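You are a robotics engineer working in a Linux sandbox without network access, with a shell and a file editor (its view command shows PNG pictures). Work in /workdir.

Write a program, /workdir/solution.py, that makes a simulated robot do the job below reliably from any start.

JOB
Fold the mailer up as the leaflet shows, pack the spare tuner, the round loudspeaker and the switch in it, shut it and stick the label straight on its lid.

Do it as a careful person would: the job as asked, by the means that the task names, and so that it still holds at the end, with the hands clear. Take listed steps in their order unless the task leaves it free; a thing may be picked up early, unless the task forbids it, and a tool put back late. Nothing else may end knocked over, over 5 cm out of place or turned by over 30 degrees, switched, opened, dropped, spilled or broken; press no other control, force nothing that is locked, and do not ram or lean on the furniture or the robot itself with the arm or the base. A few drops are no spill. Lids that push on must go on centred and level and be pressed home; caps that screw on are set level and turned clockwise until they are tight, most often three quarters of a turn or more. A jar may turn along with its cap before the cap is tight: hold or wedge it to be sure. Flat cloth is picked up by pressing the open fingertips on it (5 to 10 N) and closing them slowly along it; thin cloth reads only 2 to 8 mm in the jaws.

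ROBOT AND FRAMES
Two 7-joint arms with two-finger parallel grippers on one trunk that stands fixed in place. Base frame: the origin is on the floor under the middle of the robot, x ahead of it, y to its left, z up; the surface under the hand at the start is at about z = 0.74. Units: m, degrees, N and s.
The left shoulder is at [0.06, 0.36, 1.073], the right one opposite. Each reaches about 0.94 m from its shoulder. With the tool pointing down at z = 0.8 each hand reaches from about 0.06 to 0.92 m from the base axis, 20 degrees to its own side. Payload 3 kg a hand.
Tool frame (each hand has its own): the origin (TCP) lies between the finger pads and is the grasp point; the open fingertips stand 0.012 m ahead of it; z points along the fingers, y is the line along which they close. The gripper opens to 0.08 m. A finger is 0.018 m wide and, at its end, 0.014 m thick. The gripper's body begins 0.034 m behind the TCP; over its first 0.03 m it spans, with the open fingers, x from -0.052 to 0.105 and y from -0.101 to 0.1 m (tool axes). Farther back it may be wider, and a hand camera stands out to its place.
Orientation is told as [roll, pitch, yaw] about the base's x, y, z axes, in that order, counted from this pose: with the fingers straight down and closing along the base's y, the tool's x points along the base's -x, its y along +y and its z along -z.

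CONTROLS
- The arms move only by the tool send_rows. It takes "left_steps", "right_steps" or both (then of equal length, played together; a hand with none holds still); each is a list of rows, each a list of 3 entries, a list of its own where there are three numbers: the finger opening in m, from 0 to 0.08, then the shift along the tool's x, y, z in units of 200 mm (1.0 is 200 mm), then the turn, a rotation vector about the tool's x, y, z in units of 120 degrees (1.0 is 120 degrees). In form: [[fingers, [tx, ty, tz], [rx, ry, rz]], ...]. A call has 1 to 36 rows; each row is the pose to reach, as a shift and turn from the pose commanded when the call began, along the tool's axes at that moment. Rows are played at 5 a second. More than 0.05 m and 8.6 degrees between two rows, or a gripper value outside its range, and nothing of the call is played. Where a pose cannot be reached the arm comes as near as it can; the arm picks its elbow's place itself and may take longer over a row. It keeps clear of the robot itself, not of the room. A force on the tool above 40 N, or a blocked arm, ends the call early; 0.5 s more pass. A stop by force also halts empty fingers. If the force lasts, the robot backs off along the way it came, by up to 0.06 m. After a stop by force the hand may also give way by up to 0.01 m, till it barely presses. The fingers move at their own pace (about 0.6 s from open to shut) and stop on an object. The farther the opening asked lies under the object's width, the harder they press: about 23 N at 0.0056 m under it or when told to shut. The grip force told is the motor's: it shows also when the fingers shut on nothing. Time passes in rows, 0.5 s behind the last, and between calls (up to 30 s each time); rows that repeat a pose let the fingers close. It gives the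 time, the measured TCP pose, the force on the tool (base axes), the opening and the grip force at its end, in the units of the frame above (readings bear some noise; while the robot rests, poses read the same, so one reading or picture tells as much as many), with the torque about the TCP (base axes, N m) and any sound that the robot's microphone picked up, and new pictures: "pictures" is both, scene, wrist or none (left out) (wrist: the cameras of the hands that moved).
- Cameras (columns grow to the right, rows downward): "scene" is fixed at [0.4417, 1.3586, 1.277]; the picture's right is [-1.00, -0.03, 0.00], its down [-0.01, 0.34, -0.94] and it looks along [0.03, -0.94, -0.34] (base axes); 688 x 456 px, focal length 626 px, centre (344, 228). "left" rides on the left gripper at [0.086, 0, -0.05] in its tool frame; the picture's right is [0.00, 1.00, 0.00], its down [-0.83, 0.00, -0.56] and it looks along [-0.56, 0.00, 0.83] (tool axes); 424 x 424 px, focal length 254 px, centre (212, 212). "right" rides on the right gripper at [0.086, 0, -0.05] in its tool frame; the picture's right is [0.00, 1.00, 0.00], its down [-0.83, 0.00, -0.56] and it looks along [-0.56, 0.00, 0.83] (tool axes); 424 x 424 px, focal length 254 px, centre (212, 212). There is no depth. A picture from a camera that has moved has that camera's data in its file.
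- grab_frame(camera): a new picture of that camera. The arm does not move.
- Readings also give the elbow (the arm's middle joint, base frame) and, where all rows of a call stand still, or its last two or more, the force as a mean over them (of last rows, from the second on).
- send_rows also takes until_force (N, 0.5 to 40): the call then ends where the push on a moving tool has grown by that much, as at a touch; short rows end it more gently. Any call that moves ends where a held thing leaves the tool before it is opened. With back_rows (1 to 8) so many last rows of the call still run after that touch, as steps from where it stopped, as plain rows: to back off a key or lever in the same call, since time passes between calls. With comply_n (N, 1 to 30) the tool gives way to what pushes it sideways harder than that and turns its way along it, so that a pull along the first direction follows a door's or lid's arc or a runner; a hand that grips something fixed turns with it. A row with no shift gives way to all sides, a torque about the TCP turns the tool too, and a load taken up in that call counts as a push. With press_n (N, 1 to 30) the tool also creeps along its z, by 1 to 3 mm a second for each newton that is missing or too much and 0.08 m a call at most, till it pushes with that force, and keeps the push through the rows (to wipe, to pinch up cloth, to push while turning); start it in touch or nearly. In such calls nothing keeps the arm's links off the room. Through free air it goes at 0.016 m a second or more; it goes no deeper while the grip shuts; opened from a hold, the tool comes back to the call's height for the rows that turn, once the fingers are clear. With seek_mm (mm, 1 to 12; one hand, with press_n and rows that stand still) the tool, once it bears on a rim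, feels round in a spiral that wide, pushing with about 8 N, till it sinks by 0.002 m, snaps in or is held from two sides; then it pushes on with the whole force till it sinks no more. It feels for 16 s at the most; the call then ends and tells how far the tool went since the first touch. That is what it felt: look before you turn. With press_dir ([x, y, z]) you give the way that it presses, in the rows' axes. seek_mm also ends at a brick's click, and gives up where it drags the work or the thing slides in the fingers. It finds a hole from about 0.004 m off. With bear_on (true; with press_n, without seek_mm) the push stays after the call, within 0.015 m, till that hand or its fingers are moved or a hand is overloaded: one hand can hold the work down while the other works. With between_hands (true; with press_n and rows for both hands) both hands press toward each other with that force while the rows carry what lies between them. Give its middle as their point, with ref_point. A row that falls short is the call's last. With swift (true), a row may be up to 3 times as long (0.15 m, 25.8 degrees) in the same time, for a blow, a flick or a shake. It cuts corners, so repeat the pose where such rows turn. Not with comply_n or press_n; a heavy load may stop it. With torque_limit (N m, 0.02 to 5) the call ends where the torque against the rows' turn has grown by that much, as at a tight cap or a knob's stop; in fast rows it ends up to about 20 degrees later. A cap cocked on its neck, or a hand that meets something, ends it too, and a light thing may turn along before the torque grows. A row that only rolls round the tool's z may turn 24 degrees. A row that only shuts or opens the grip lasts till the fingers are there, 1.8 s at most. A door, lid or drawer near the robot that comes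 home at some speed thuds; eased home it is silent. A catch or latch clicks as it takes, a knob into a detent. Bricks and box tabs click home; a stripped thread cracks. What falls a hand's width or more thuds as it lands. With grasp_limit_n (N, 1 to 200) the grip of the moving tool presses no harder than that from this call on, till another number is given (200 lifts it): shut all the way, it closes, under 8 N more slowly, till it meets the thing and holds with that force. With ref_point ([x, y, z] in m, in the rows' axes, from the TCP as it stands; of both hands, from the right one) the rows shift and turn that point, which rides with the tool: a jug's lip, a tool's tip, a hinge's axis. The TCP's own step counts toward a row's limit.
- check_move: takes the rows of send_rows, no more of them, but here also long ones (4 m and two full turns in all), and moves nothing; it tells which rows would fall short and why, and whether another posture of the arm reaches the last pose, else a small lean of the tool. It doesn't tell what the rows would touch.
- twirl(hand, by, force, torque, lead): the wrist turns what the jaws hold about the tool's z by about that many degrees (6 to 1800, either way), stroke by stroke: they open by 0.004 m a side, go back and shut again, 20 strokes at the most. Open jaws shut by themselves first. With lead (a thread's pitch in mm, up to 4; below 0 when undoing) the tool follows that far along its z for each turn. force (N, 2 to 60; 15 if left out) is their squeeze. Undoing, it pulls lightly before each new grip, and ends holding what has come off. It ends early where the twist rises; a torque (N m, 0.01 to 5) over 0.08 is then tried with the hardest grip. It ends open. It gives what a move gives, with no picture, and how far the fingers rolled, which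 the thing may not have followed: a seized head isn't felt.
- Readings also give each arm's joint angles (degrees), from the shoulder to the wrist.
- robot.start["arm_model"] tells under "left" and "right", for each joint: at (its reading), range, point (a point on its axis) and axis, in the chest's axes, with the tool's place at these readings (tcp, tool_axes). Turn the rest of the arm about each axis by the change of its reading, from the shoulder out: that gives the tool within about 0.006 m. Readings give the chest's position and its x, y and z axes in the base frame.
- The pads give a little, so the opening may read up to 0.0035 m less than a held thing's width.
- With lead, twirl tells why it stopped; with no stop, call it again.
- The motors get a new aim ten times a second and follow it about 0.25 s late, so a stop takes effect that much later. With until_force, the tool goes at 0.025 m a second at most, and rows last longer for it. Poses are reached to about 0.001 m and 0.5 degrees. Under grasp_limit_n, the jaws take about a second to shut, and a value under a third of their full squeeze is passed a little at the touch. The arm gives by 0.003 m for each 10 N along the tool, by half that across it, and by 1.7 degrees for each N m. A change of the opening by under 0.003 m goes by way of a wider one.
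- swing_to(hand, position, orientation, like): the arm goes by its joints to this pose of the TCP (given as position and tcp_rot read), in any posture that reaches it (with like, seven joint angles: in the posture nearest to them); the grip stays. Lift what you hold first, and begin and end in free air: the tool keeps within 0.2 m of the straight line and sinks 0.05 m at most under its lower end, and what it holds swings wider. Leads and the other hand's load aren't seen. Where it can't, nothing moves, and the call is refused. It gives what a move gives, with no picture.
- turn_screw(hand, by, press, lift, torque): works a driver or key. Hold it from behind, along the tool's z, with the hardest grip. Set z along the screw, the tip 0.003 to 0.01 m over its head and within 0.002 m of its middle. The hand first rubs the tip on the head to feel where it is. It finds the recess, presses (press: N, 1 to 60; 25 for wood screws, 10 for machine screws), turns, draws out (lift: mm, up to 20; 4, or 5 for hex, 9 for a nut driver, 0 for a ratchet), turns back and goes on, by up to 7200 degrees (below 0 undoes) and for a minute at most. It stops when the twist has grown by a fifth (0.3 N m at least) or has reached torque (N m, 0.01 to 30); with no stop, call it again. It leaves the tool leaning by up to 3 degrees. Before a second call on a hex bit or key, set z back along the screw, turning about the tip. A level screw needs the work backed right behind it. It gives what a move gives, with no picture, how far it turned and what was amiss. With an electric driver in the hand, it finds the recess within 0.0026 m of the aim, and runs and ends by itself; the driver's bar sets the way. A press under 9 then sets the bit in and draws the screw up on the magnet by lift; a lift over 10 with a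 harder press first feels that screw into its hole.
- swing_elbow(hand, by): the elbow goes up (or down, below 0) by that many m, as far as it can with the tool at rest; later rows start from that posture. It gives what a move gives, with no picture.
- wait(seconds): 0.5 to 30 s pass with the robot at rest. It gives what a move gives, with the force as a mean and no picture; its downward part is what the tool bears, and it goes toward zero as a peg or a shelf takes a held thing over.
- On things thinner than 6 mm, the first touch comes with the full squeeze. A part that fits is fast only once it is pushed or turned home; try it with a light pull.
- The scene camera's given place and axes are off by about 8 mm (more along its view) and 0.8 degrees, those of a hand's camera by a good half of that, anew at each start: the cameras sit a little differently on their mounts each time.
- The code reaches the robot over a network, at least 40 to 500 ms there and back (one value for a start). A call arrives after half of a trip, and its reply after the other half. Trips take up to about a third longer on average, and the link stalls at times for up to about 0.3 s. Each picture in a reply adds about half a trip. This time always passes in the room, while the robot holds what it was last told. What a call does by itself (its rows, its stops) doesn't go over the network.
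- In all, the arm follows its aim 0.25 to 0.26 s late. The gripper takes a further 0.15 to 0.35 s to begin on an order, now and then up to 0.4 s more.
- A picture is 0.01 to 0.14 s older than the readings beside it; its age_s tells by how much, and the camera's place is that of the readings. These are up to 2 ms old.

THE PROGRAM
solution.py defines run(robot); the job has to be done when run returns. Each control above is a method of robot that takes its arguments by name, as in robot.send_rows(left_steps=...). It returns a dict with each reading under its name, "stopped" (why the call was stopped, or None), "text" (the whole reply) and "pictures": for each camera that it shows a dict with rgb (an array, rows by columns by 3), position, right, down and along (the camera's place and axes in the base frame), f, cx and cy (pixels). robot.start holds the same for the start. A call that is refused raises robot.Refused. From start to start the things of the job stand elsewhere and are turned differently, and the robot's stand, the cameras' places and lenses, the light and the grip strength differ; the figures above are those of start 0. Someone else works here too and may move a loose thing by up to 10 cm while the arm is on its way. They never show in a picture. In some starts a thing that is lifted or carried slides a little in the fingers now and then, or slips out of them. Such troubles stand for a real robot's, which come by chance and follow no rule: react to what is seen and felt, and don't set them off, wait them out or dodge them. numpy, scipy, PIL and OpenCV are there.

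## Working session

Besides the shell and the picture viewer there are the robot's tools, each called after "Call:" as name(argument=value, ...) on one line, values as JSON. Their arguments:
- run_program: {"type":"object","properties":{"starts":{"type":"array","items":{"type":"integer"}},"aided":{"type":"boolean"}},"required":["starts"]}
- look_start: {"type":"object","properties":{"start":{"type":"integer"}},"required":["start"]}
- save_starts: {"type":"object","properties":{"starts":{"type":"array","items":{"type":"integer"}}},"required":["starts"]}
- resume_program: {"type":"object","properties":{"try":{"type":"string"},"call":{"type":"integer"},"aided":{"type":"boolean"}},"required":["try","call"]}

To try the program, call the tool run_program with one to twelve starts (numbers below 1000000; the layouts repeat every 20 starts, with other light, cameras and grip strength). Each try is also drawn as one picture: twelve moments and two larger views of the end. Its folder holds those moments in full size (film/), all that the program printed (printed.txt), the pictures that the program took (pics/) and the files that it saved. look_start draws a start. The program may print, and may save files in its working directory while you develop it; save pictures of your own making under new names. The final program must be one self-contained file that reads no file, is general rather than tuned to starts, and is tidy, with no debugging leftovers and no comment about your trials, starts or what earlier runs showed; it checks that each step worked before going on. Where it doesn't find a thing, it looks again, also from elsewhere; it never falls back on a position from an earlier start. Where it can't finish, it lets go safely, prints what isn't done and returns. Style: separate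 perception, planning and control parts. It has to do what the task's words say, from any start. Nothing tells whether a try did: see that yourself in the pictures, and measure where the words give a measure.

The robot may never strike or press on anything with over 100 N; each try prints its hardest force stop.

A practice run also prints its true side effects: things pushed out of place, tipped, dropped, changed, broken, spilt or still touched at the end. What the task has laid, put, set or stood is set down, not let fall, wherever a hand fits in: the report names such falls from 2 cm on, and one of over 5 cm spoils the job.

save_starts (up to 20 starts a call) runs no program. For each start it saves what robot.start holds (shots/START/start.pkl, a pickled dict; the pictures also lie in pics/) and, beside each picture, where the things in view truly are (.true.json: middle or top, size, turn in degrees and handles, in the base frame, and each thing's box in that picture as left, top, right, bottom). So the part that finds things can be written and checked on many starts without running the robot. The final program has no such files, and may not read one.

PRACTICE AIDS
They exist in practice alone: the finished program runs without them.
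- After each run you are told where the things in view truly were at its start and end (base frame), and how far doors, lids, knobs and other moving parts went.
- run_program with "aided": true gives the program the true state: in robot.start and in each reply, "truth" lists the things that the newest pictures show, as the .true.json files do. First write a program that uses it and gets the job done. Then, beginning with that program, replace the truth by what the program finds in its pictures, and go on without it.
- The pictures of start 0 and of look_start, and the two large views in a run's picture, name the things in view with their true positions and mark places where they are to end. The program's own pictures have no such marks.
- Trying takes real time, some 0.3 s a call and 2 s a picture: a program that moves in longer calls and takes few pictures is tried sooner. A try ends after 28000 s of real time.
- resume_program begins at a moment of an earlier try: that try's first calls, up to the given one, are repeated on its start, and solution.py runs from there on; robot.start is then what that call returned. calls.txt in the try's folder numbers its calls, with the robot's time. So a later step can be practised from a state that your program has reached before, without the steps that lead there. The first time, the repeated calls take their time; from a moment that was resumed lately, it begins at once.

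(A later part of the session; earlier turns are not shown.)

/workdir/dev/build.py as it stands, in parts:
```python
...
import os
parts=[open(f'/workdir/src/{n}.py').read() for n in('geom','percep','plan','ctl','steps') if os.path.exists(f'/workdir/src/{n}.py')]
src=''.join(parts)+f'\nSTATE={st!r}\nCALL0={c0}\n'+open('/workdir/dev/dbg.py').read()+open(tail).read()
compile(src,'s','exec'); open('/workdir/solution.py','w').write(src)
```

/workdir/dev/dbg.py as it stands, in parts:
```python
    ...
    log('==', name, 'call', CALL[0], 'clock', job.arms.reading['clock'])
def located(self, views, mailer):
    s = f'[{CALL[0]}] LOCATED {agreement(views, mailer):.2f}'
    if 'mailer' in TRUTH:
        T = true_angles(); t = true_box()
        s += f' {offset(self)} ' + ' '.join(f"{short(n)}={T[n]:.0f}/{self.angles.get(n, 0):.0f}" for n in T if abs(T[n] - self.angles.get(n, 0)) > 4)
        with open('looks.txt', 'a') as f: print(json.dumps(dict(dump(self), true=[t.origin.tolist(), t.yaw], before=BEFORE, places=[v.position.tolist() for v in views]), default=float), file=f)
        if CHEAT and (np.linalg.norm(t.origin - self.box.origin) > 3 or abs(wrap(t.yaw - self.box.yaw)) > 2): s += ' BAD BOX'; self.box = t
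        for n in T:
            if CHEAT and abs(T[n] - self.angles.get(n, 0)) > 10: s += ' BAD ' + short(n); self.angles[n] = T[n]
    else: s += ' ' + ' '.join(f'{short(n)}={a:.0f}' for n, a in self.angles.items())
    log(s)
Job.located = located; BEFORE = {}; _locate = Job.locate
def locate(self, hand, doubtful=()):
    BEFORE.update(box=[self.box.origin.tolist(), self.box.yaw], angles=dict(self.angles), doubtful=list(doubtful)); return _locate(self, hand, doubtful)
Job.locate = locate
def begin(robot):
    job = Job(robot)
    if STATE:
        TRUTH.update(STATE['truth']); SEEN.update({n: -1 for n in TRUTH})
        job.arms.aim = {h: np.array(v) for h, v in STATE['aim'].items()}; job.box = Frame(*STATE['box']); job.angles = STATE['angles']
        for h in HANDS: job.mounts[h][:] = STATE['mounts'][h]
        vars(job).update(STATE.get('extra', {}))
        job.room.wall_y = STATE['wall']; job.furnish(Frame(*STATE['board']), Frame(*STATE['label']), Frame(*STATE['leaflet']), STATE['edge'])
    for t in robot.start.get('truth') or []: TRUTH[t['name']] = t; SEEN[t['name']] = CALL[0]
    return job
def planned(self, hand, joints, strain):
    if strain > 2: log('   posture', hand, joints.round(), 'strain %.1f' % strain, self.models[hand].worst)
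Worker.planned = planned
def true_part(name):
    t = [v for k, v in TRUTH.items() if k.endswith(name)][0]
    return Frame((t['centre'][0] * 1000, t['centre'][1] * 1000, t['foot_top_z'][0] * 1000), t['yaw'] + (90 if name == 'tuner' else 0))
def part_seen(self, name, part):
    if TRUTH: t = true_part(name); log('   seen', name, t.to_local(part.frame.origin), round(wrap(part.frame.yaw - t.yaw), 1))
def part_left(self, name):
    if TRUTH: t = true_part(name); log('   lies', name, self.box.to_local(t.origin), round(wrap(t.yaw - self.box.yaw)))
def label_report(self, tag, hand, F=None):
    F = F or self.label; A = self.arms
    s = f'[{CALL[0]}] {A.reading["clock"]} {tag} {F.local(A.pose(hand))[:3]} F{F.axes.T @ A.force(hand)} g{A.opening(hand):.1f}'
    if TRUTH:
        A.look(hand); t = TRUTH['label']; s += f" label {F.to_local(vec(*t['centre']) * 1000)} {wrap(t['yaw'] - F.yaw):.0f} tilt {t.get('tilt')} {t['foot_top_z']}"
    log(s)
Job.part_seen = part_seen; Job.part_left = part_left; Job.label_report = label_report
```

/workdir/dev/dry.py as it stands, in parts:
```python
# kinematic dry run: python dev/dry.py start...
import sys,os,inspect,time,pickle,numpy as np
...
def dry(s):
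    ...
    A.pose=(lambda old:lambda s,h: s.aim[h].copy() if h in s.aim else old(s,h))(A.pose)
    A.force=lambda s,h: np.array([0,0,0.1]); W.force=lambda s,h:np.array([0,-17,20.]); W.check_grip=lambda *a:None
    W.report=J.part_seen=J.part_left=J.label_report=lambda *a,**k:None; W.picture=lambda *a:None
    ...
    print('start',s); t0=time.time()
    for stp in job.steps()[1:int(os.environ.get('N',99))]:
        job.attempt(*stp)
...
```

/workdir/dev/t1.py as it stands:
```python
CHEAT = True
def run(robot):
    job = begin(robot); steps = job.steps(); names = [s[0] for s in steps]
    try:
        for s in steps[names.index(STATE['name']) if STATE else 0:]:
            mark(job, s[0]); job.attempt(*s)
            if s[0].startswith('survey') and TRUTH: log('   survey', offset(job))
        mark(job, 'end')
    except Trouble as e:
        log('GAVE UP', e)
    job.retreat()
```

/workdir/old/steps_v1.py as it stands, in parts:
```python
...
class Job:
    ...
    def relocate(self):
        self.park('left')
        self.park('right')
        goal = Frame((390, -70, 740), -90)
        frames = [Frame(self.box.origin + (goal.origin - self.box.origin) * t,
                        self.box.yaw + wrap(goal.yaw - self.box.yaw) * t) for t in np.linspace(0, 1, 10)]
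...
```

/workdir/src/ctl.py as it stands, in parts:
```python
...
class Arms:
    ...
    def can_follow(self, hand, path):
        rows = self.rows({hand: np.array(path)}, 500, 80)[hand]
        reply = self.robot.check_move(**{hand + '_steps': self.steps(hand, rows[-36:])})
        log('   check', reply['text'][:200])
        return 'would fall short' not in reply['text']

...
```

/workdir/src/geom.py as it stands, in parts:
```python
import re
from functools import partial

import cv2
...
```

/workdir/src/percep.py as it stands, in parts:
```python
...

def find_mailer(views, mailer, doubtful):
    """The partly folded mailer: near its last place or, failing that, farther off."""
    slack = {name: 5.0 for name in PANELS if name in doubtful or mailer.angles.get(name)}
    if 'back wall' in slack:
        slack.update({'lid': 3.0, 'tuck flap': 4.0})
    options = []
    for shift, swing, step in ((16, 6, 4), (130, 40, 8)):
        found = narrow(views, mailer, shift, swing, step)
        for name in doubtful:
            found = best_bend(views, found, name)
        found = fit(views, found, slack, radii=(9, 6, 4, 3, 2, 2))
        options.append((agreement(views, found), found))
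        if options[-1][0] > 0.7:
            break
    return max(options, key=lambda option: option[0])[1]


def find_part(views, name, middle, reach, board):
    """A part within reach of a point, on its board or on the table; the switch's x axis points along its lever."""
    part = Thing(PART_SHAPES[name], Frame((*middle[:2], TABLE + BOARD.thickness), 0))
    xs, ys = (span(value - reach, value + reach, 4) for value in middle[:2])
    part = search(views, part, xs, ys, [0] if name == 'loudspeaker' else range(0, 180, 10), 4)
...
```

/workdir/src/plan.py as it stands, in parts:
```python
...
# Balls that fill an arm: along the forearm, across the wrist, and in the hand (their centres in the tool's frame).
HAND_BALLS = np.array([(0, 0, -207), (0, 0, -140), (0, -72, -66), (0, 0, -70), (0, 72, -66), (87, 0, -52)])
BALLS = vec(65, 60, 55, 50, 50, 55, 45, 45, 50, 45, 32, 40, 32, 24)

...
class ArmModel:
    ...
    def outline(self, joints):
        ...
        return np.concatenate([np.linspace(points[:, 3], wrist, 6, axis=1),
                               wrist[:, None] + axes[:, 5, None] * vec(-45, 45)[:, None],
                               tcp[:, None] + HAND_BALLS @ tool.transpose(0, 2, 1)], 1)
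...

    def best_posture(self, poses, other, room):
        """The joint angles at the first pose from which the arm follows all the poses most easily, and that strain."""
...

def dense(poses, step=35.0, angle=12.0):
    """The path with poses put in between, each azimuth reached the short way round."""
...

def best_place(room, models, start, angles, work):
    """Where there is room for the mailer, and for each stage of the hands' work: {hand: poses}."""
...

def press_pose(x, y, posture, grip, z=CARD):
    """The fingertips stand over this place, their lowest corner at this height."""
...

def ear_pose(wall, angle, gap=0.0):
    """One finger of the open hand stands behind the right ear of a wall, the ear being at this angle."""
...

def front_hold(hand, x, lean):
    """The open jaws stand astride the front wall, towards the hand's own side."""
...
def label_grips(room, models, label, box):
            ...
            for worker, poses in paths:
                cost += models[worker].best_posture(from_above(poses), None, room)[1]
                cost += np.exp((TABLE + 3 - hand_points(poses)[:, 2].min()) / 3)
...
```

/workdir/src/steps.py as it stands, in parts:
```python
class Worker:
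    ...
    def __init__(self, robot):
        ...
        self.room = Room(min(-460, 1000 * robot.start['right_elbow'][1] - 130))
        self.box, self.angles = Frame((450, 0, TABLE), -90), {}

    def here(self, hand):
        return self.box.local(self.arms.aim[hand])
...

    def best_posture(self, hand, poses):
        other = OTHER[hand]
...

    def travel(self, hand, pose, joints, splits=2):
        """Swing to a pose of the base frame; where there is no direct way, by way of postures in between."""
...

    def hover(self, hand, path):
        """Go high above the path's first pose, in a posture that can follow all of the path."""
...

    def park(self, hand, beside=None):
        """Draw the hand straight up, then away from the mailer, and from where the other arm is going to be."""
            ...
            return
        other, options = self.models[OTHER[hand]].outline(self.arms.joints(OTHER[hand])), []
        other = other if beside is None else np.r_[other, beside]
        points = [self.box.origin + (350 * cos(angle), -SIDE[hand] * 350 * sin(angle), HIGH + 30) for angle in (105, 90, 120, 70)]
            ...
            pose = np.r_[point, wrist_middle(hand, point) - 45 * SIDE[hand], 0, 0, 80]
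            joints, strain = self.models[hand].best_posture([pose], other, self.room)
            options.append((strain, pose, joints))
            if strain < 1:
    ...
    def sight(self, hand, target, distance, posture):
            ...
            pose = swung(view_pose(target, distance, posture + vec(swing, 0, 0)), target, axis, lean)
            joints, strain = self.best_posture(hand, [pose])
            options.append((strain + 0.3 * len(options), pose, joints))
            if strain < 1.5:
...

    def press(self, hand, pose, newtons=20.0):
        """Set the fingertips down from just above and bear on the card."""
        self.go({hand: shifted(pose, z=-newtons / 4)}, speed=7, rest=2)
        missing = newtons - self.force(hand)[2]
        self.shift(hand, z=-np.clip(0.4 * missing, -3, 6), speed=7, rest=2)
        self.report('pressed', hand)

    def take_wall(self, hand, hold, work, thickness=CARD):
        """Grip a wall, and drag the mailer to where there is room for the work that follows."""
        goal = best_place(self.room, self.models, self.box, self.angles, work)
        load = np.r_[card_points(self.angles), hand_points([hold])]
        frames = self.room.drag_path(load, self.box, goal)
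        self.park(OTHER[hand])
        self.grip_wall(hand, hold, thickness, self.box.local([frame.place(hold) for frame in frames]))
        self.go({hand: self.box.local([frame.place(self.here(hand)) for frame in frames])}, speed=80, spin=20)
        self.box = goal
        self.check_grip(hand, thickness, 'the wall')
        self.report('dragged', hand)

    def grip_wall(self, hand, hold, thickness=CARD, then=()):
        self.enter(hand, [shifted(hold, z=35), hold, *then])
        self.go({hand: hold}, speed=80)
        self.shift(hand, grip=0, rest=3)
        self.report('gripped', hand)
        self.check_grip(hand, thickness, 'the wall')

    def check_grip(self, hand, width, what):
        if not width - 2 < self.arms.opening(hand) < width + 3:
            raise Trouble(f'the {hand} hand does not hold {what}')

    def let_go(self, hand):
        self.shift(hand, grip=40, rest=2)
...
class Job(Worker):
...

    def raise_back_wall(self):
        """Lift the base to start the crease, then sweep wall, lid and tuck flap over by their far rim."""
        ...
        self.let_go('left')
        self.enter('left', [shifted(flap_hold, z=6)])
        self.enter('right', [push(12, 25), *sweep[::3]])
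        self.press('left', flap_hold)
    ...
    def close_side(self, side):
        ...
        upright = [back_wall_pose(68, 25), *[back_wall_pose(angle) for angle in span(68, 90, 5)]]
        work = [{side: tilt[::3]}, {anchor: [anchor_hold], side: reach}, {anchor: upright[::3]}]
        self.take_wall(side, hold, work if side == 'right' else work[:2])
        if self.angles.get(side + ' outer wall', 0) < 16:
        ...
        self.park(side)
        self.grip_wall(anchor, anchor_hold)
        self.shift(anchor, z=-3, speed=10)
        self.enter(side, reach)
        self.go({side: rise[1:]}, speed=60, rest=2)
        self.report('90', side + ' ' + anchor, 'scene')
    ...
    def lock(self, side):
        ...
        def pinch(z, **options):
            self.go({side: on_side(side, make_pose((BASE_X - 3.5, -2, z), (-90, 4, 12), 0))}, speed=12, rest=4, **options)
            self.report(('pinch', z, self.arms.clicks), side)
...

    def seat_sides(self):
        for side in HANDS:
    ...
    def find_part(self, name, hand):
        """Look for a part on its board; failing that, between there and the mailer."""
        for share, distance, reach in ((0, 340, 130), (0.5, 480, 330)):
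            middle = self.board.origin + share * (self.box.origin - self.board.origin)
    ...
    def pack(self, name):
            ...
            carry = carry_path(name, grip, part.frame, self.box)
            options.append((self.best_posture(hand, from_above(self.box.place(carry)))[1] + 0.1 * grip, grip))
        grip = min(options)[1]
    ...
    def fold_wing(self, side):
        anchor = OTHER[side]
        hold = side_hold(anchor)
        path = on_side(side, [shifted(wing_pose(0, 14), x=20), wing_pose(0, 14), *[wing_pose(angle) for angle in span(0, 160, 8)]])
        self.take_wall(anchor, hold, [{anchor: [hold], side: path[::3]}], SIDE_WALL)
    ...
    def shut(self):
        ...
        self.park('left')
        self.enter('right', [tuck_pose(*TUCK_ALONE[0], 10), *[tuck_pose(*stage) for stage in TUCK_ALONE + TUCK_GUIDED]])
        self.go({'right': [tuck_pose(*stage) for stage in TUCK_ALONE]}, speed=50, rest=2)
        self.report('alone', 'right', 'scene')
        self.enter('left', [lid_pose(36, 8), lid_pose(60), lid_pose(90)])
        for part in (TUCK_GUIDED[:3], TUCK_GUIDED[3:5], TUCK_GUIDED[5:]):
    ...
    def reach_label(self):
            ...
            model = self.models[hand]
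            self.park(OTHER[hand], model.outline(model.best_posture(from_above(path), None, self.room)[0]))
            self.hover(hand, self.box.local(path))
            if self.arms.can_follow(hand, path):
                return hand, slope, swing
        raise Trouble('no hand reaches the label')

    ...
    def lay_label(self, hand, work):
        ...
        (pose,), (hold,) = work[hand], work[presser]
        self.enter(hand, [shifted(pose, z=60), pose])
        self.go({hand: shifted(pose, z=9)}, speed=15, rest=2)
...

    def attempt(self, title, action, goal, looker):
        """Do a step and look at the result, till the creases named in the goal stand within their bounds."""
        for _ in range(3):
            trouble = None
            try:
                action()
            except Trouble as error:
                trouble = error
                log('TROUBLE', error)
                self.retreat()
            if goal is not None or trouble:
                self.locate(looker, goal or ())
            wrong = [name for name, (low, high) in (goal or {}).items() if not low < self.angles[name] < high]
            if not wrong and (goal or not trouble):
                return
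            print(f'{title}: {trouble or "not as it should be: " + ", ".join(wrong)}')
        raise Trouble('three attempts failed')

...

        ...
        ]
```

```bash
cd /workdir && cat > /tmp/ed.py <<'E'
class Ed:
    def __init__(s,n): s.f=f'/workdir/{n}' if '/' in n else f'/workdir/src/{n}.py'; s.t=open(s.f).read()
    def r(s,a,b):
        assert s.t.count(a)==1,(s.f,s.t.count(a),a); s.t=s.t.replace(a,b); return s
    def between(s,a,b,new):
        assert s.t.count(a)==1,(s.f,s.t.count(a),a); i=s.t.index(a); j=s.t.index(b,i+1) if b else len(s.t); s.t=s.t[:i]+new+s.t[j:]; return s
    def w(s): open(s.f,'w').write(s.t)
E
cp /tmp/ed.py dev/ed.py; cat > /tmp/e1.py <<'E'
exec(open('/workdir/dev/ed.py').read())
p=Ed('plan')
p.r("(0, 0, -140), (0, -72, -66), (0, 0, -70), (0, 72, -66), (87, 0, -52)])","(0, 0, -150), (0, -82, -88), (0, 0, -70), (0, 82, -88), (87, 0, -58)])")
p.r("BALLS = vec(65, 60, 55, 50, 50, 55, 45, 45, 50, 45, 32, 40, 32, 24)","BALLS = vec(65, 60, 55, 50, 50, 55, 55, 55, 58, 48, 28, 40, 28, 24)")
p.r("vec(-45, 45)[:, None]","vec(-80, 80)[:, None]")
p.between("    def best_posture(self, poses, other, room):","def dense",'''    def postures(self, poses, other, room):
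        """The arm's ways of following the poses, the easiest first: the strain, and the joint angles along the way."""
        random = np.random.default_rng(0)
        heading = SIDE[self.hand] * bearing(poses[0][:2] - self.points[0, :2])
        swivel = random.uniform(-50, 90, 90)
        seeds = np.c_[heading - swivel, random.uniform(-10, 45, 90), swivel, np.full(90, 130),
                      random.uniform(-140, 140, 90), random.uniform(-15, 80, 90), random.uniform(-200, 110, 90)]
        track, worst = [wrap(self.approach(seeds, poses[0], 25)[0], self.limits.mean(1))], 0
        for pose in dense(poses):
            state = self.approach(track[-1], pose, 3)
            track.append(state[0])
            worst = np.maximum(worst, self.strain(*state, other, room))
        track, ways = np.stack(track[1:], 1), []
        for k in worst.sum(1).argsort():
            if len(ways) < 4 and all(np.abs(track[k, 0] - joints[0]).max() > 25 for _, joints in ways):
                ways.append((worst[k].sum(), track[k]))
        self.worst = worst[worst.sum(1).argmin()]
        return ways


def stage_strain(room, models, stage):
    """The least strain with which the hands, one after the other, take up their work: {hand: poses}."""
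    (first, poses), *rest = stage.items()
    options = []
    for strain, joints in models[first].postures(from_above(poses), None, room):
        if options and strain > min(options)[0] - 1:
            break
        beside = models[first].outline(joints[-1])
        more = sum(models[hand].postures(from_above(poses), beside, room)[0][0] for hand, poses in rest)
        options.append((strain + more, joints[0].tolist()))
    return min(options)


''')
p.between("def best_place(","def press_pose",'''def best_place(room, models, start, angles, work, avoid):
    """Where there is room for the mailer, and for each stage of the hands' work: {hand: poses}."""
    def nearness(place):
        return np.exp(-(((places - place) / (50, 60, 1, 15)) ** 2).sum(1))

    points = np.concatenate([card_points(angles), *[hand_points(poses) for stage in work for poses in stage.values()]])
    points = points[np.unique(np.round(points / 6), axis=0, return_index=True)[1]]
    origins = np.stack(np.meshgrid(span(330, 570, 15), span(-240, 210, 15), TABLE), -1).reshape(-1, 3)
    liking = (((origins[:, :2] - (490, 0)) / (150, 250)) ** 2).sum(1) + np.linalg.norm(origins - start.origin, axis=1) / 500
    yaws = span(-130, -50, 10)
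    places = np.concatenate([np.c_[origins, np.full(len(origins), yaw)] for yaw in yaws])
    costs = np.concatenate([room.crowding(points, origins, yaw) + liking + ((yaw + 90) / 30) ** 2 for yaw in yaws])
    costs += sum(10 * nearness(np.r_[frame.origin, frame.yaw]) for frame in avoid)
    shunned, options = np.zeros(len(costs)), []
    for _ in range(12):
        k = (costs + shunned).argmin()
        frame = Frame(places[k, :3], places[k, 3])
        strains = [stage_strain(room, models, {hand: frame.place(poses) for hand, poses in stage.items()})[0] for stage in work]
        options.append((costs[k] + sum(strains), frame))
        log('     place', places[k], 'cost %.1f' % costs[k], 'crowd %.1f' % room.crowding(points, places[k:k + 1, :3], places[k, 3])[0], np.array(strains))
        shunned += sum(strains) * nearness(places[k])
        if (costs + shunned).min() > min(cost for cost, _ in options) - 0.6 * sum(map(len, work)):
            break
    return min(options, key=lambda option: option[0])[1]


''')
p.r("models[worker].best_posture(from_above(poses), None, room)[1]","models[worker].postures(from_above(poses), None, room)[0][0]")
p.w()

s=Ed('steps')
s.r("Frame((450, 0, TABLE), -90), {}\n","Frame((450, 0, TABLE), -90), {}\n        self.failed_at = []\n")
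s.between("    def best_posture(self, hand, poses):","    def travel",'''    def outline(self, hand):
        return self.models[hand].outline(self.arms.joints(hand))

    def postures(self, hand, poses):
        return self.models[hand].postures(poses, self.outline(OTHER[hand]), self.room)

''')
s.between("    def hover(self, hand, path):","    def park",'''    def hover(self, hand, path, later=(), partner=None):
        """Go high above the path's start, in a posture that can follow it and leaves room for the partner's path."""
        self.rise(hand)
        poses = from_above(self.box.place([*path, *later]))
        ways = self.postures(hand, poses)
        if partner is not None:
            other, work = self.models[OTHER[hand]], from_above(partner)
            ways = [(strain + other.postures(work, self.models[hand].outline(joints[-1]), self.room)[0][0], joints)
                    for strain, joints in ways]
            ways.sort(key=lambda way: way[0])
        self.planned(hand, ways[0][1][0], ways[0][0])
        for strain, joints in ways:
            if strain < ways[0][0] + 25:
                self.travel(hand, poses[0], joints[0])
                if self.arms.can_follow(hand, poses[1:len(path) + 1]):
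                    return
        raise Trouble(f'the {hand} arm cannot follow its path from any posture')

    def enter(self, hand, path, later=(), partner=None):
        self.hover(hand, path, later, partner)
        self.go({hand: [shifted(path[0], z=25), path[0]]})

''')
s.r('''        other, options = self.models[OTHER[hand]].outline(self.arms.joints(OTHER[hand])), []
''','''        other, options = self.outline(OTHER[hand]), []
''')
s.r('''            joints, strain = self.models[hand].best_posture([pose], other, self.room)
            options.append((strain, pose, joints))''','''            strain, joints = self.models[hand].postures([pose], other, self.room)[0]
            options.append((strain, pose, joints[0]))''')
s.r('''            joints, strain = self.best_posture(hand, [pose])
            options.append((strain + 0.3 * len(options), pose, joints))''','''            strain, joints = self.postures(hand, [pose])[0]
            options.append((strain + 0.3 * len(options), pose, joints[0]))''')
s.between("    def press(self, hand, pose","    def check_grip",'''    def press(self, hand, pose, newtons=20.0):
        """Set the fingertips down from just above, and lower them till they bear with this force."""
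        self.go({hand: shifted(pose, z=-newtons / 5)}, speed=7, rest=2)
        for _ in range(4):
            missing = newtons - self.force(hand)[2]
            if abs(missing) < 0.8 + newtons / 8:
                break
            self.shift(hand, z=-np.clip(0.35 * missing, -3, 4), speed=7, rest=2)
        self.report('pressed', hand)

    def take_wall(self, hand, hold, work, thickness=CARD):
        """Grip a wall, and drag the mailer to where there is room for the work that follows."""
        goal = best_place(self.room, self.models, self.box, self.angles, work, self.failed_at)
        load = np.r_[card_points(self.angles), hand_points([hold])]
        frames = self.room.drag_path(load, self.box, goal)
        partner = goal.place(work[0][OTHER[hand]]) if OTHER[hand] in work[0] else None
        self.park(OTHER[hand])
        self.grip_wall(hand, hold, thickness, self.box.local([frame.place(hold) for frame in frames]), partner)
        self.go({hand: self.box.local([frame.place(self.here(hand)) for frame in frames])}, speed=80, spin=20)
        self.box = goal
        self.check_grip(hand, thickness, 'the wall')
        self.report('dragged', hand)

    def grip_wall(self, hand, hold, thickness=CARD, then=(), partner=None):
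        self.enter(hand, [shifted(hold, z=35), hold, *then], partner=partner)
        self.go({hand: hold}, speed=80)
        self.shift(hand, grip=0, rest=3)
        self.report('gripped', hand)
        self.check_grip(hand, thickness, 'the wall')

''')
s.between("    def locate(self, hand","    def raise_back_wall",'''    def locate(self, hand, doubtful=()):
        """Measure where the mailer stands, and how the doubtful creases are bent."""
        for hand, distance in ((hand, 400), (OTHER[hand], 470)):
            self.park(OTHER[hand])
            views = [self.sight(hand, self.box.to_base((0, 30, 20)), distance, posture)
                     for posture in ((180, 5, 0), (180 + 90 * SIDE[hand], 5, 0))]
            mailer = find_mailer(views, Thing(MAILER, self.box, self.angles), doubtful)
            self.located(views, mailer)
            if agreement(views, mailer) > 0.55:
                self.box = mailer.frame
                self.angles.update({name: mailer.angles.get(name, 0.0) for name in (*doubtful, 'back wall')})
                return
        raise Trouble('the mailer is not to be made out')

    def raise_front_wall(self):
        """Start the crease by prising at the wall's rim, then push the wall well over and hold it there."""
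        lifter, x, azimuth = front_wall_grips(self.room, self.models, self.box)[len(self.failed_at)]
        holder, (near, hold) = OTHER[lifter], front_wall_holds(x, azimuth)
        sweep = [push_pose((x, -BASE_Y), vec(0, -1), 54.5, angle, (azimuth, 0, 0), 50, -2) for angle in span(14, 140, 8)]
        log('   lifter', lifter, x, azimuth)
        self.park(lifter)
        if self.angles.get('front wall', 0) < 12:
            path = [shifted(prise_pose(0, 60, x, azimuth), z=6), prise_pose(45, 50, x, azimuth)]
            self.enter(holder, [shifted(near, z=6)], partner=self.box.place(path))
            self.enter(lifter, path)
            self.press(holder, near, 26)
            if not any(self.prise(lifter, x, azimuth, newtons) for newtons in (17, 19, 22)):
                raise Trouble('the front wall does not come up')
            self.rise(lifter)
            self.park(lifter)
        self.enter(holder, [shifted(hold, z=6)], partner=self.box.place(sweep[::4]))
        self.press(holder, hold)
        self.enter(lifter, [shifted(sweep[0], y=-10), *sweep[::4]])
        self.go({lifter: sweep[0]}, speed=20)
        self.go({lifter: sweep}, speed=80, rest=2)
        self.report('over', lifter)
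        self.arms.wait(30)
        self.go({lifter: sweep[:6:-1]}, speed=80)
        self.go({lifter: shifted(self.here(lifter), y=-3, z=70), holder: shifted(self.here(holder), z=110)})
        self.angles['front wall'] = 82

    def prise(self, hand, x, azimuth, newtons):
        """Slide the fingertips over the table against the wall's rim, and lift it by friction; tell whether it rose."""
        def poses(stages, y=0.0, z=0.0):
            return {hand: [shifted(prise_pose(*stage, x, azimuth), y=y, z=z) for stage in stages]}

        self.go(poses([(0, 60)], z=3), speed=40)
        self.press(hand, prise_pose(0, 60, x, azimuth), 2.5)
        self.shift(hand, y=10, speed=5, rest=2)
        for _ in range(5):
            self.report('edge', hand)
            missing = newtons + self.force(hand)[1]
            if missing < 1.5:
                break
            self.shift(hand, y=min(0.5 * missing, 4), speed=5, rest=2)
        rim = self.box.local(self.arms.pose(hand))[1] + FINGER_X
        radius, lag = rim + 54.5 - self.here(hand)[1] - FINGER_X, rim + 54.5 + BASE_Y
        self.go(poses([(angle, radius) for angle in span(3, 45, 3)], lag))
        self.report('prised', hand)
        risen = self.force(hand)[1] < -5
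        self.go(poses([(36, 53), (26, 57), (15, 62)], lag), speed=40)
        self.report('released', hand)
        return risen

''')
s.r('''        self.enter('left', [shifted(flap_hold, z=6)])
''','''        self.park('right')
        self.enter('left', [shifted(flap_hold, z=6)], partner=self.box.place(sweep[::3]))
''')
s.r('''        self.grip_wall(anchor, anchor_hold)
        self.shift(anchor, z=-3, speed=10)
        self.enter(side, reach)
''','''        self.grip_wall(anchor, anchor_hold, partner=self.box.place(reach))
        self.shift(anchor, z=-3, speed=10)
        self.enter(side, reach, later=[on_side(side, pinch_pose(24))])
''')
s.r("self.go({side: on_side(side, make_pose((BASE_X - 3.5, -2, z), (-90, 4, 12), 0))}, speed=12","self.go({side: on_side(side, pinch_pose(z))}, speed=12")
s.r("{anchor: [anchor_hold], side: reach}, {anchor: upright[::3]}]","{anchor: [anchor_hold], side: reach},\n                {side: [reach[-1], on_side(side, pinch_pose(24))], anchor: upright[::3]}]")
s.between("    def seat_sides(self):","    def find_part",'''    def seat_side(self, side):
        """Press on top of the side wall till both of its tabs have clicked home."""
        spots = [on_side(side, press_pose(BASE_X - 6, y, (-90, 0, 0), 0, WALL + CARD + 1)) for y in (-14, 12, -32)]
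        self.park(OTHER[side])
        self.enter(side, shifted(np.array(spots), z=6))
        for spot, newtons in zip(spots, (24, 30, 30)):
            self.go({side: [raised(self.here(side), spot[2] + 6), shifted(spot, z=6)]}, speed=60)
            self.press(side, spot, newtons)
            if self.arms.clicks >= 2:
                break
        self.shift(side, z=40)
        log('   clicks', self.arms.clicks)
        self.arms.clicks = 0

''')
s.r("((0, 340, 130), (0.5, 480, 330))","((0, 340, 190), (0.6, 440, 190))")
s.r("self.best_posture(hand, from_above(self.box.place(carry)))[1] + 0.1 * grip","self.postures(hand, from_above(self.box.place(carry)))[0][0] + 0.1 * grip")
s.r("self.enter('left', [lid_pose(36, 8), lid_pose(60), lid_pose(90)])","self.enter('left', [lid_pose(36, 8)], later=[lid_pose(42)])")
s.r("*[tuck_pose(*stage) for stage in TUCK_ALONE + TUCK_GUIDED]])\n","*[tuck_pose(*stage) for stage in TUCK_ALONE + TUCK_GUIDED]],\n                   partner=self.box.place([lid_pose(68)]))\n")
s.r('''            self.park(OTHER[hand], model.outline(model.best_posture(from_above(path), None, self.room)[0]))
            self.hover(hand, self.box.local(path))
            if self.arms.can_follow(hand, path):
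                return hand, slope, swing
''','''            self.park(OTHER[hand], model.outline(model.postures(from_above(path), None, self.room)[0][1][::3]))
            with suppress(Trouble):
                self.hover(hand, self.box.local(path))
                return hand, slope, swing
''')
s.r("self.enter(hand, [shifted(pose, z=60), pose])","self.enter(hand, [shifted(pose, z=60), shifted(pose, z=9)], partner=self.box.place([hold]))")
s.between("    def attempt(self",None,'''    def attempt(self, title, action, goal, looker):
        """Do a step and look at the result, till the creases named in the goal stand within their bounds."""
        self.failed_at = []
        for _ in range(3):
            trouble = None
            try:
                action()
            except Trouble as error:
                trouble = error
                log('TROUBLE', error, self.arms.joints('left'), self.arms.joints('right'))
                self.retreat()
            if goal or trouble:
                self.locate(looker, goal)
            wrong = [name for name, (low, high) in goal.items() if not low < self.angles[name] < high]
            if not wrong and not trouble:
                return
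            print(f'{title}: {trouble or "not as it should be: " + ", ".join(wrong)}')
            if goal and not wrong:
                return
            self.failed_at.append(self.box)
        raise Trouble('three attempts failed')

    def steps(self):
        """Per step: its title, its action, the bounds of the crease angles after it, and the hand that looks at them."""
        steps = [('raise the front wall', self.raise_front_wall, {'front wall': (68, 110)}, 'left'),
                 ('raise the back wall', self.raise_back_wall, {'back wall': (66, 100)}, 'left')]
        for side in ('right', 'left'):
            goal = {f'{side} {wall} ear': (65, 135) for wall in ('front', 'back')}
            steps.append((f'fold the {side} ears', partial(self.fold_ears, side), goal, 'right'))
        for side in ('right', 'left'):
            steps.append((f'close the {side} side', partial(self.close_side, side), {side + ' outer wall': (78, 102)}, 'left'))
            steps.append((f'press the {side} side home', partial(self.seat_side, side), {}, 'left'))
        steps += [('pack the ' + name, partial(self.pack, name), {}, 'left') for name in PARTS]
        steps += [(f'fold the {side} wing', partial(self.fold_wing, side), {side + ' lid wing': (70, 125)}, 'left')
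                  for side in HANDS]
        return steps + [('crease the tuck flap', self.crease_tuck, {'tuck flap': (15, 90)}, 'right'),
                        ('shut the lid', self.shut, {'lid': (85, 100)}, 'right'),
                        ('stick the label on', self.stick_label, {}, 'right')]
''')
s.r('''        hold = side_hold(anchor)
''','''        self.room.blocks.pop('parts', None)
        hold = side_hold(anchor)
''')
s.w()
p=Ed('plan')
p.r('''def ear_pose(''','''def front_wall_holds(x, azimuth):
    """Where one hand holds the blank down while the other prises the front wall, and while it pushes it over."""
    aside = -x / 4 if azimuth > 0 else 0
    return press_pose(aside, 26, (90, 15, 0), 80), press_pose(aside, 130, (90, 8, 0), 80)


def front_wall_grips(room, models, box):
    """The ways to raise the front wall, the easiest first: the hand, its place along the wall and its azimuth."""
    options = []
    for k, (x, azimuth) in enumerate(((0, -90), (40, -90), (-40, -90), (40, 90), (-40, 90))):
        near, hold = front_wall_holds(x, azimuth)
        prising = [prise_pose(0, 60, x, azimuth), prise_pose(45, 50, x, azimuth)]
        pushing = [prising[0], push_pose((x, -BASE_Y), vec(0, -1), 54.5, 140, (azimuth, 0, 0), 50)]
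        cost = room.crowding(hand_points(prising), box.origin[None], box.yaw)[0] + 0.5 * k
        for hand in HANDS:
            strains = [stage_strain(room, models, {OTHER[hand]: box.place([held]), hand: box.place(path)})[0]
                       for held, path in ((near, prising), (hold, pushing))]
            options.append((cost + sum(strains), hand, x, azimuth))
    log('   lifter', [(round(float(c), 1), *r) for c, *r in sorted(options)[:3]])
    return [option[1:] for option in sorted(options)]


def ear_pose(''')
p.r('''def front_hold(''','''def pinch_pose(z):
    return make_pose((BASE_X - 3.5, -2, z), (-90, 4, 12), 0)


def front_hold(''')
p.r('''        options.append((strain + more, joints[0].tolist()))
    return min(options)''','''        options.append(strain + more)
    return min(options)''').r("strain > min(options)[0] - 1","strain > min(options) - 1")
p.t=p.t.replace("for hand, poses in stage.items()})[0] for stage","for hand, poses in stage.items()}) for stage").replace("hand: box.place(path)})[0]","hand: box.place(path)})")
p.w()
Ed('geom').r("import re\n","import re\nfrom contextlib import suppress\n").w()
c=Ed('ctl'); c.r("        log('   check', reply['text'][:200])\n","        if 'short' in reply['text']: log('   check', hand, reply['text'][:260])\n").r("rows = self.rows({hand: np.array(path)}, 500, 80)[hand]","rows = self.rows({hand: np.array(path)}, 500, 150)[hand]").r("rows[-36:]","rows[:36]").w()
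q=Ed('percep')
q.between("def find_mailer","def find_part",'''def find_mailer(views, mailer, doubtful):
    """The partly folded mailer: near its last place or, failing that, farther off and with other angles."""
    slack = {name: 5.0 for name in PANELS
             if name in doubtful or mailer.angles.get(name) and not name.endswith(('ear', 'top', 'inner wall'))}
    if 'back wall' in slack:
        slack.update({'lid': 3.0, 'tuck flap': 3.0})
    guesses = [({}, (16, 6, 4)), ({}, (130, 40, 8))]
    guesses += [({name: angle}, (130, 40, 8)) for name in doubtful for angle in (0, 25, 50, 80)]
    options = []
    for angles, extent in guesses:
        found = narrow(views, Thing(MAILER, mailer.frame, {**mailer.angles, **angles}), *extent)
        for name in doubtful:
            found = best_bend(views, found, name)
        found = fit(views, found, slack, radii=(9, 6, 4, 3, 2, 2))
        options.append((agreement(views, found), found))
        if options[-1][0] > 0.7:
            break
    return max(options, key=lambda option: option[0])[1]


''').w()
d=Ed('dev/dbg.py')
d.between("def located(self","Job.located =",'''def located(self, views, mailer):
    s = f'[{CALL[0]}] LOCATED {agreement(views, mailer):.2f} '; E = mailer.angles
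    with open('looks.txt', 'a') as f: print(json.dumps(dict(dump(self), true=[true_box().origin.tolist(), true_box().yaw] if TRUTH else None, before=BEFORE, places=[v.position.tolist() for v in views]), default=float), file=f)
    if 'mailer' in TRUTH:
        T = true_angles(); t = true_box(); d = mailer.frame.to_local(t.origin)
        s += f"d({d[0]:.1f},{d[1]:.1f},{wrap(t.yaw - mailer.frame.yaw):.1f}) " + ' '.join(f"{short(n)}={T[n]:.0f}/{E.get(n, 0):.0f}" for n in T if n in BEFORE['doubtful'] or abs(T[n] - E.get(n, 0)) > 15)
        if np.linalg.norm(d) > 3 or abs(wrap(t.yaw - mailer.frame.yaw)) > 2: s += ' BAD BOX'
    else: s += ' '.join(f'{short(n)}={E.get(n, 0):.0f}' for n in BEFORE['doubtful'])
    log(s)
''').w()
open('/workdir/dev/t1.py','w').write('''def run(robot):
    job = begin(robot); steps = job.steps(); names = [s[0] for s in steps]
    try:
        if not STATE:
            job.survey()
            if TRUTH: log('   survey', offset(job))
        for s in steps[names.index(STATE['name']) if STATE else 0:]:
            mark(job, s[0]); job.attempt(*s)
        mark(job, 'end')
    except Trouble as e:
        log('GAVE UP', e)
    job.retreat()
''')
Ed('dev/dry.py').r("job.steps()[1:int","job.steps()[:int").r("W.force=lambda s,h:np.array([0,-17,20.])","W.force=lambda s,h:np.array([0,-17,20.]); W.press=lambda s,h,p,n=0:s.go({h:p})").w()
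E
python /tmp/e1.py && python dev/build.py dev/t1.py && time OMP_NUM_THREADS=1 python dev/dry.py 12 | cut -c1-200
```

```text
start 12
  raise the front wall [318, -32, 255]  
   lifter [(19.2, 'left', -40, -90), (19.2, 'left', -40, 90), (19.5, 'left', 0, -90)] 
   lifter left -40 -90
  close the right side [465, 15, -90] {'locate:apart': -15}
  pack the switch [480, 0, -90]  
   strain pack left 4.2 [3.2 0.1 0.  0.  0.  0.6 0.  0.3 0. ]
  fold the left wing [540, -75, -70]  
   strain take_wall right 3.3 [0.2 0.5 0.  0.  0.  0.  1.2 0.1 0.1]
  fold the right wing [495, 180, -90] {'sight:l:limit': -32} 
   strain take_wall left 5.9 [2.  0.  0.  0.  0.  0.  2.5 0.1 0. ]
  crease the tuck flap [495, 15, -120]  
   label grips [(8.3, 'left', 46, 30), (9.5, 'left', 54, 0), (9.5, 'left', 44, 0)]
  shut the lid [495, 15, -120] {'shut:apart': -6, 'locate:apart': 2} 
   strain shut right 5.7 [0.7 0.  0.  0.  0.  0.  2.5 0.1 0. ]
  stick the label on [495, 15, -120] {'lay_label:apart': 10} 
   label grips [(6.5, 'left', 46, 30), (6.5, 'left', 37, 30), (9.8, 'left', 44, 0)]
  56 s
real	0m57.144s
user	0m54.304s
sys	0m2.669s
```

```bash
cd /workdir && cat > /tmp/e1.py <<'E'
exec(open('/workdir/dev/ed.py').read())
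s=Ed('steps')
s.between("    def rise(self, hand):","    def outline",'''    def rise(self, hand):
        """Draw the hand straight up, after the other one if that is working higher up."""
        if self.here(hand)[2] < HIGH - 1:
            stopped = self.arms.move({hand: raised(self.arms.aim[hand], TABLE + HIGH)})
            if stopped and self.here(hand)[2] < 150:
                raise Trouble(stopped)

    def withdraw(self):
        """Draw both hands up; the higher one goes first, and out of the other's way."""
        first, second = sorted(HANDS, key=lambda hand: -self.arms.aim[hand][2])
        if self.here(second)[2] < HIGH - 1:
            self.park(first)
            self.rise(second)

''')
s.r("Draw the hand straight up, after the other one if that is working higher up.","Draw the hand straight up, as far as the arm can.")
s.r("then=(), partner=None):\n        self.enter(hand, [shifted(hold, z=35), hold, *then], partner=partner)","then=(), partner=None):\n        path = [shifted(hold, z=35), hold, *then]\n        self.enter(hand, path, partner=partner)")
s.r('''        poses = from_above(self.box.place([*path, *later]))
''','''        poses = from_above(self.box.place([*path, *later]))
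''')
s.r('''        for hand in HANDS:
            aim = self.arms.aim[hand]
            if aim[2] < TABLE + HIGH - 1:
                self.arms.move({hand: shifted(aim, z=2, grip=max(aim[6], 56))}, rest=2, grasp_limit_n=200)
                self.arms.move({hand: raised(self.arms.aim[hand], TABLE + HIGH)}, speed=80)
''','''        for hand in HANDS:
            aim = self.arms.aim[hand]
            if aim[2] < TABLE + HIGH - 1:
                self.arms.move({hand: shifted(aim, z=2, grip=max(aim[6], 56))}, rest=2, grasp_limit_n=200)
        with suppress(Trouble):
            self.withdraw()
''')
s.r('''                action()
''','''                action()
                self.withdraw()
''')
s.r('''            self.rise(lifter)
            self.park(lifter)
''','''            self.park(lifter)
''')
s.w()
p=Ed('plan')
p.r("        for pose in dense(poses):\n            state","        for pose in dense(poses):\n            state")
p.w()
s=Ed('steps')
s.r("        path = [shifted(hold, z=35), hold, *then]\n        self.enter(hand, path, partner=partner)","        path = [shifted(hold, z=35), hold, *then]\n        self.enter(hand, path, [raised(path[-1], HIGH - 60), path[-1]], partner)")
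s.w()
E
python /tmp/e1.py && python dev/build.py dev/t1.py && OMP_NUM_THREADS=1 N=2 python dev/dry.py 16 | cut -c1-200
```

```text
start 16
  raise the front wall [436, -97, 346]  
   lifter [(1.7, 'right', 40, -90), (1.7, 'right', 0, -90), (4.5, 'right', -40, -90)] 
   lifter right 40 -90
  13 s
```

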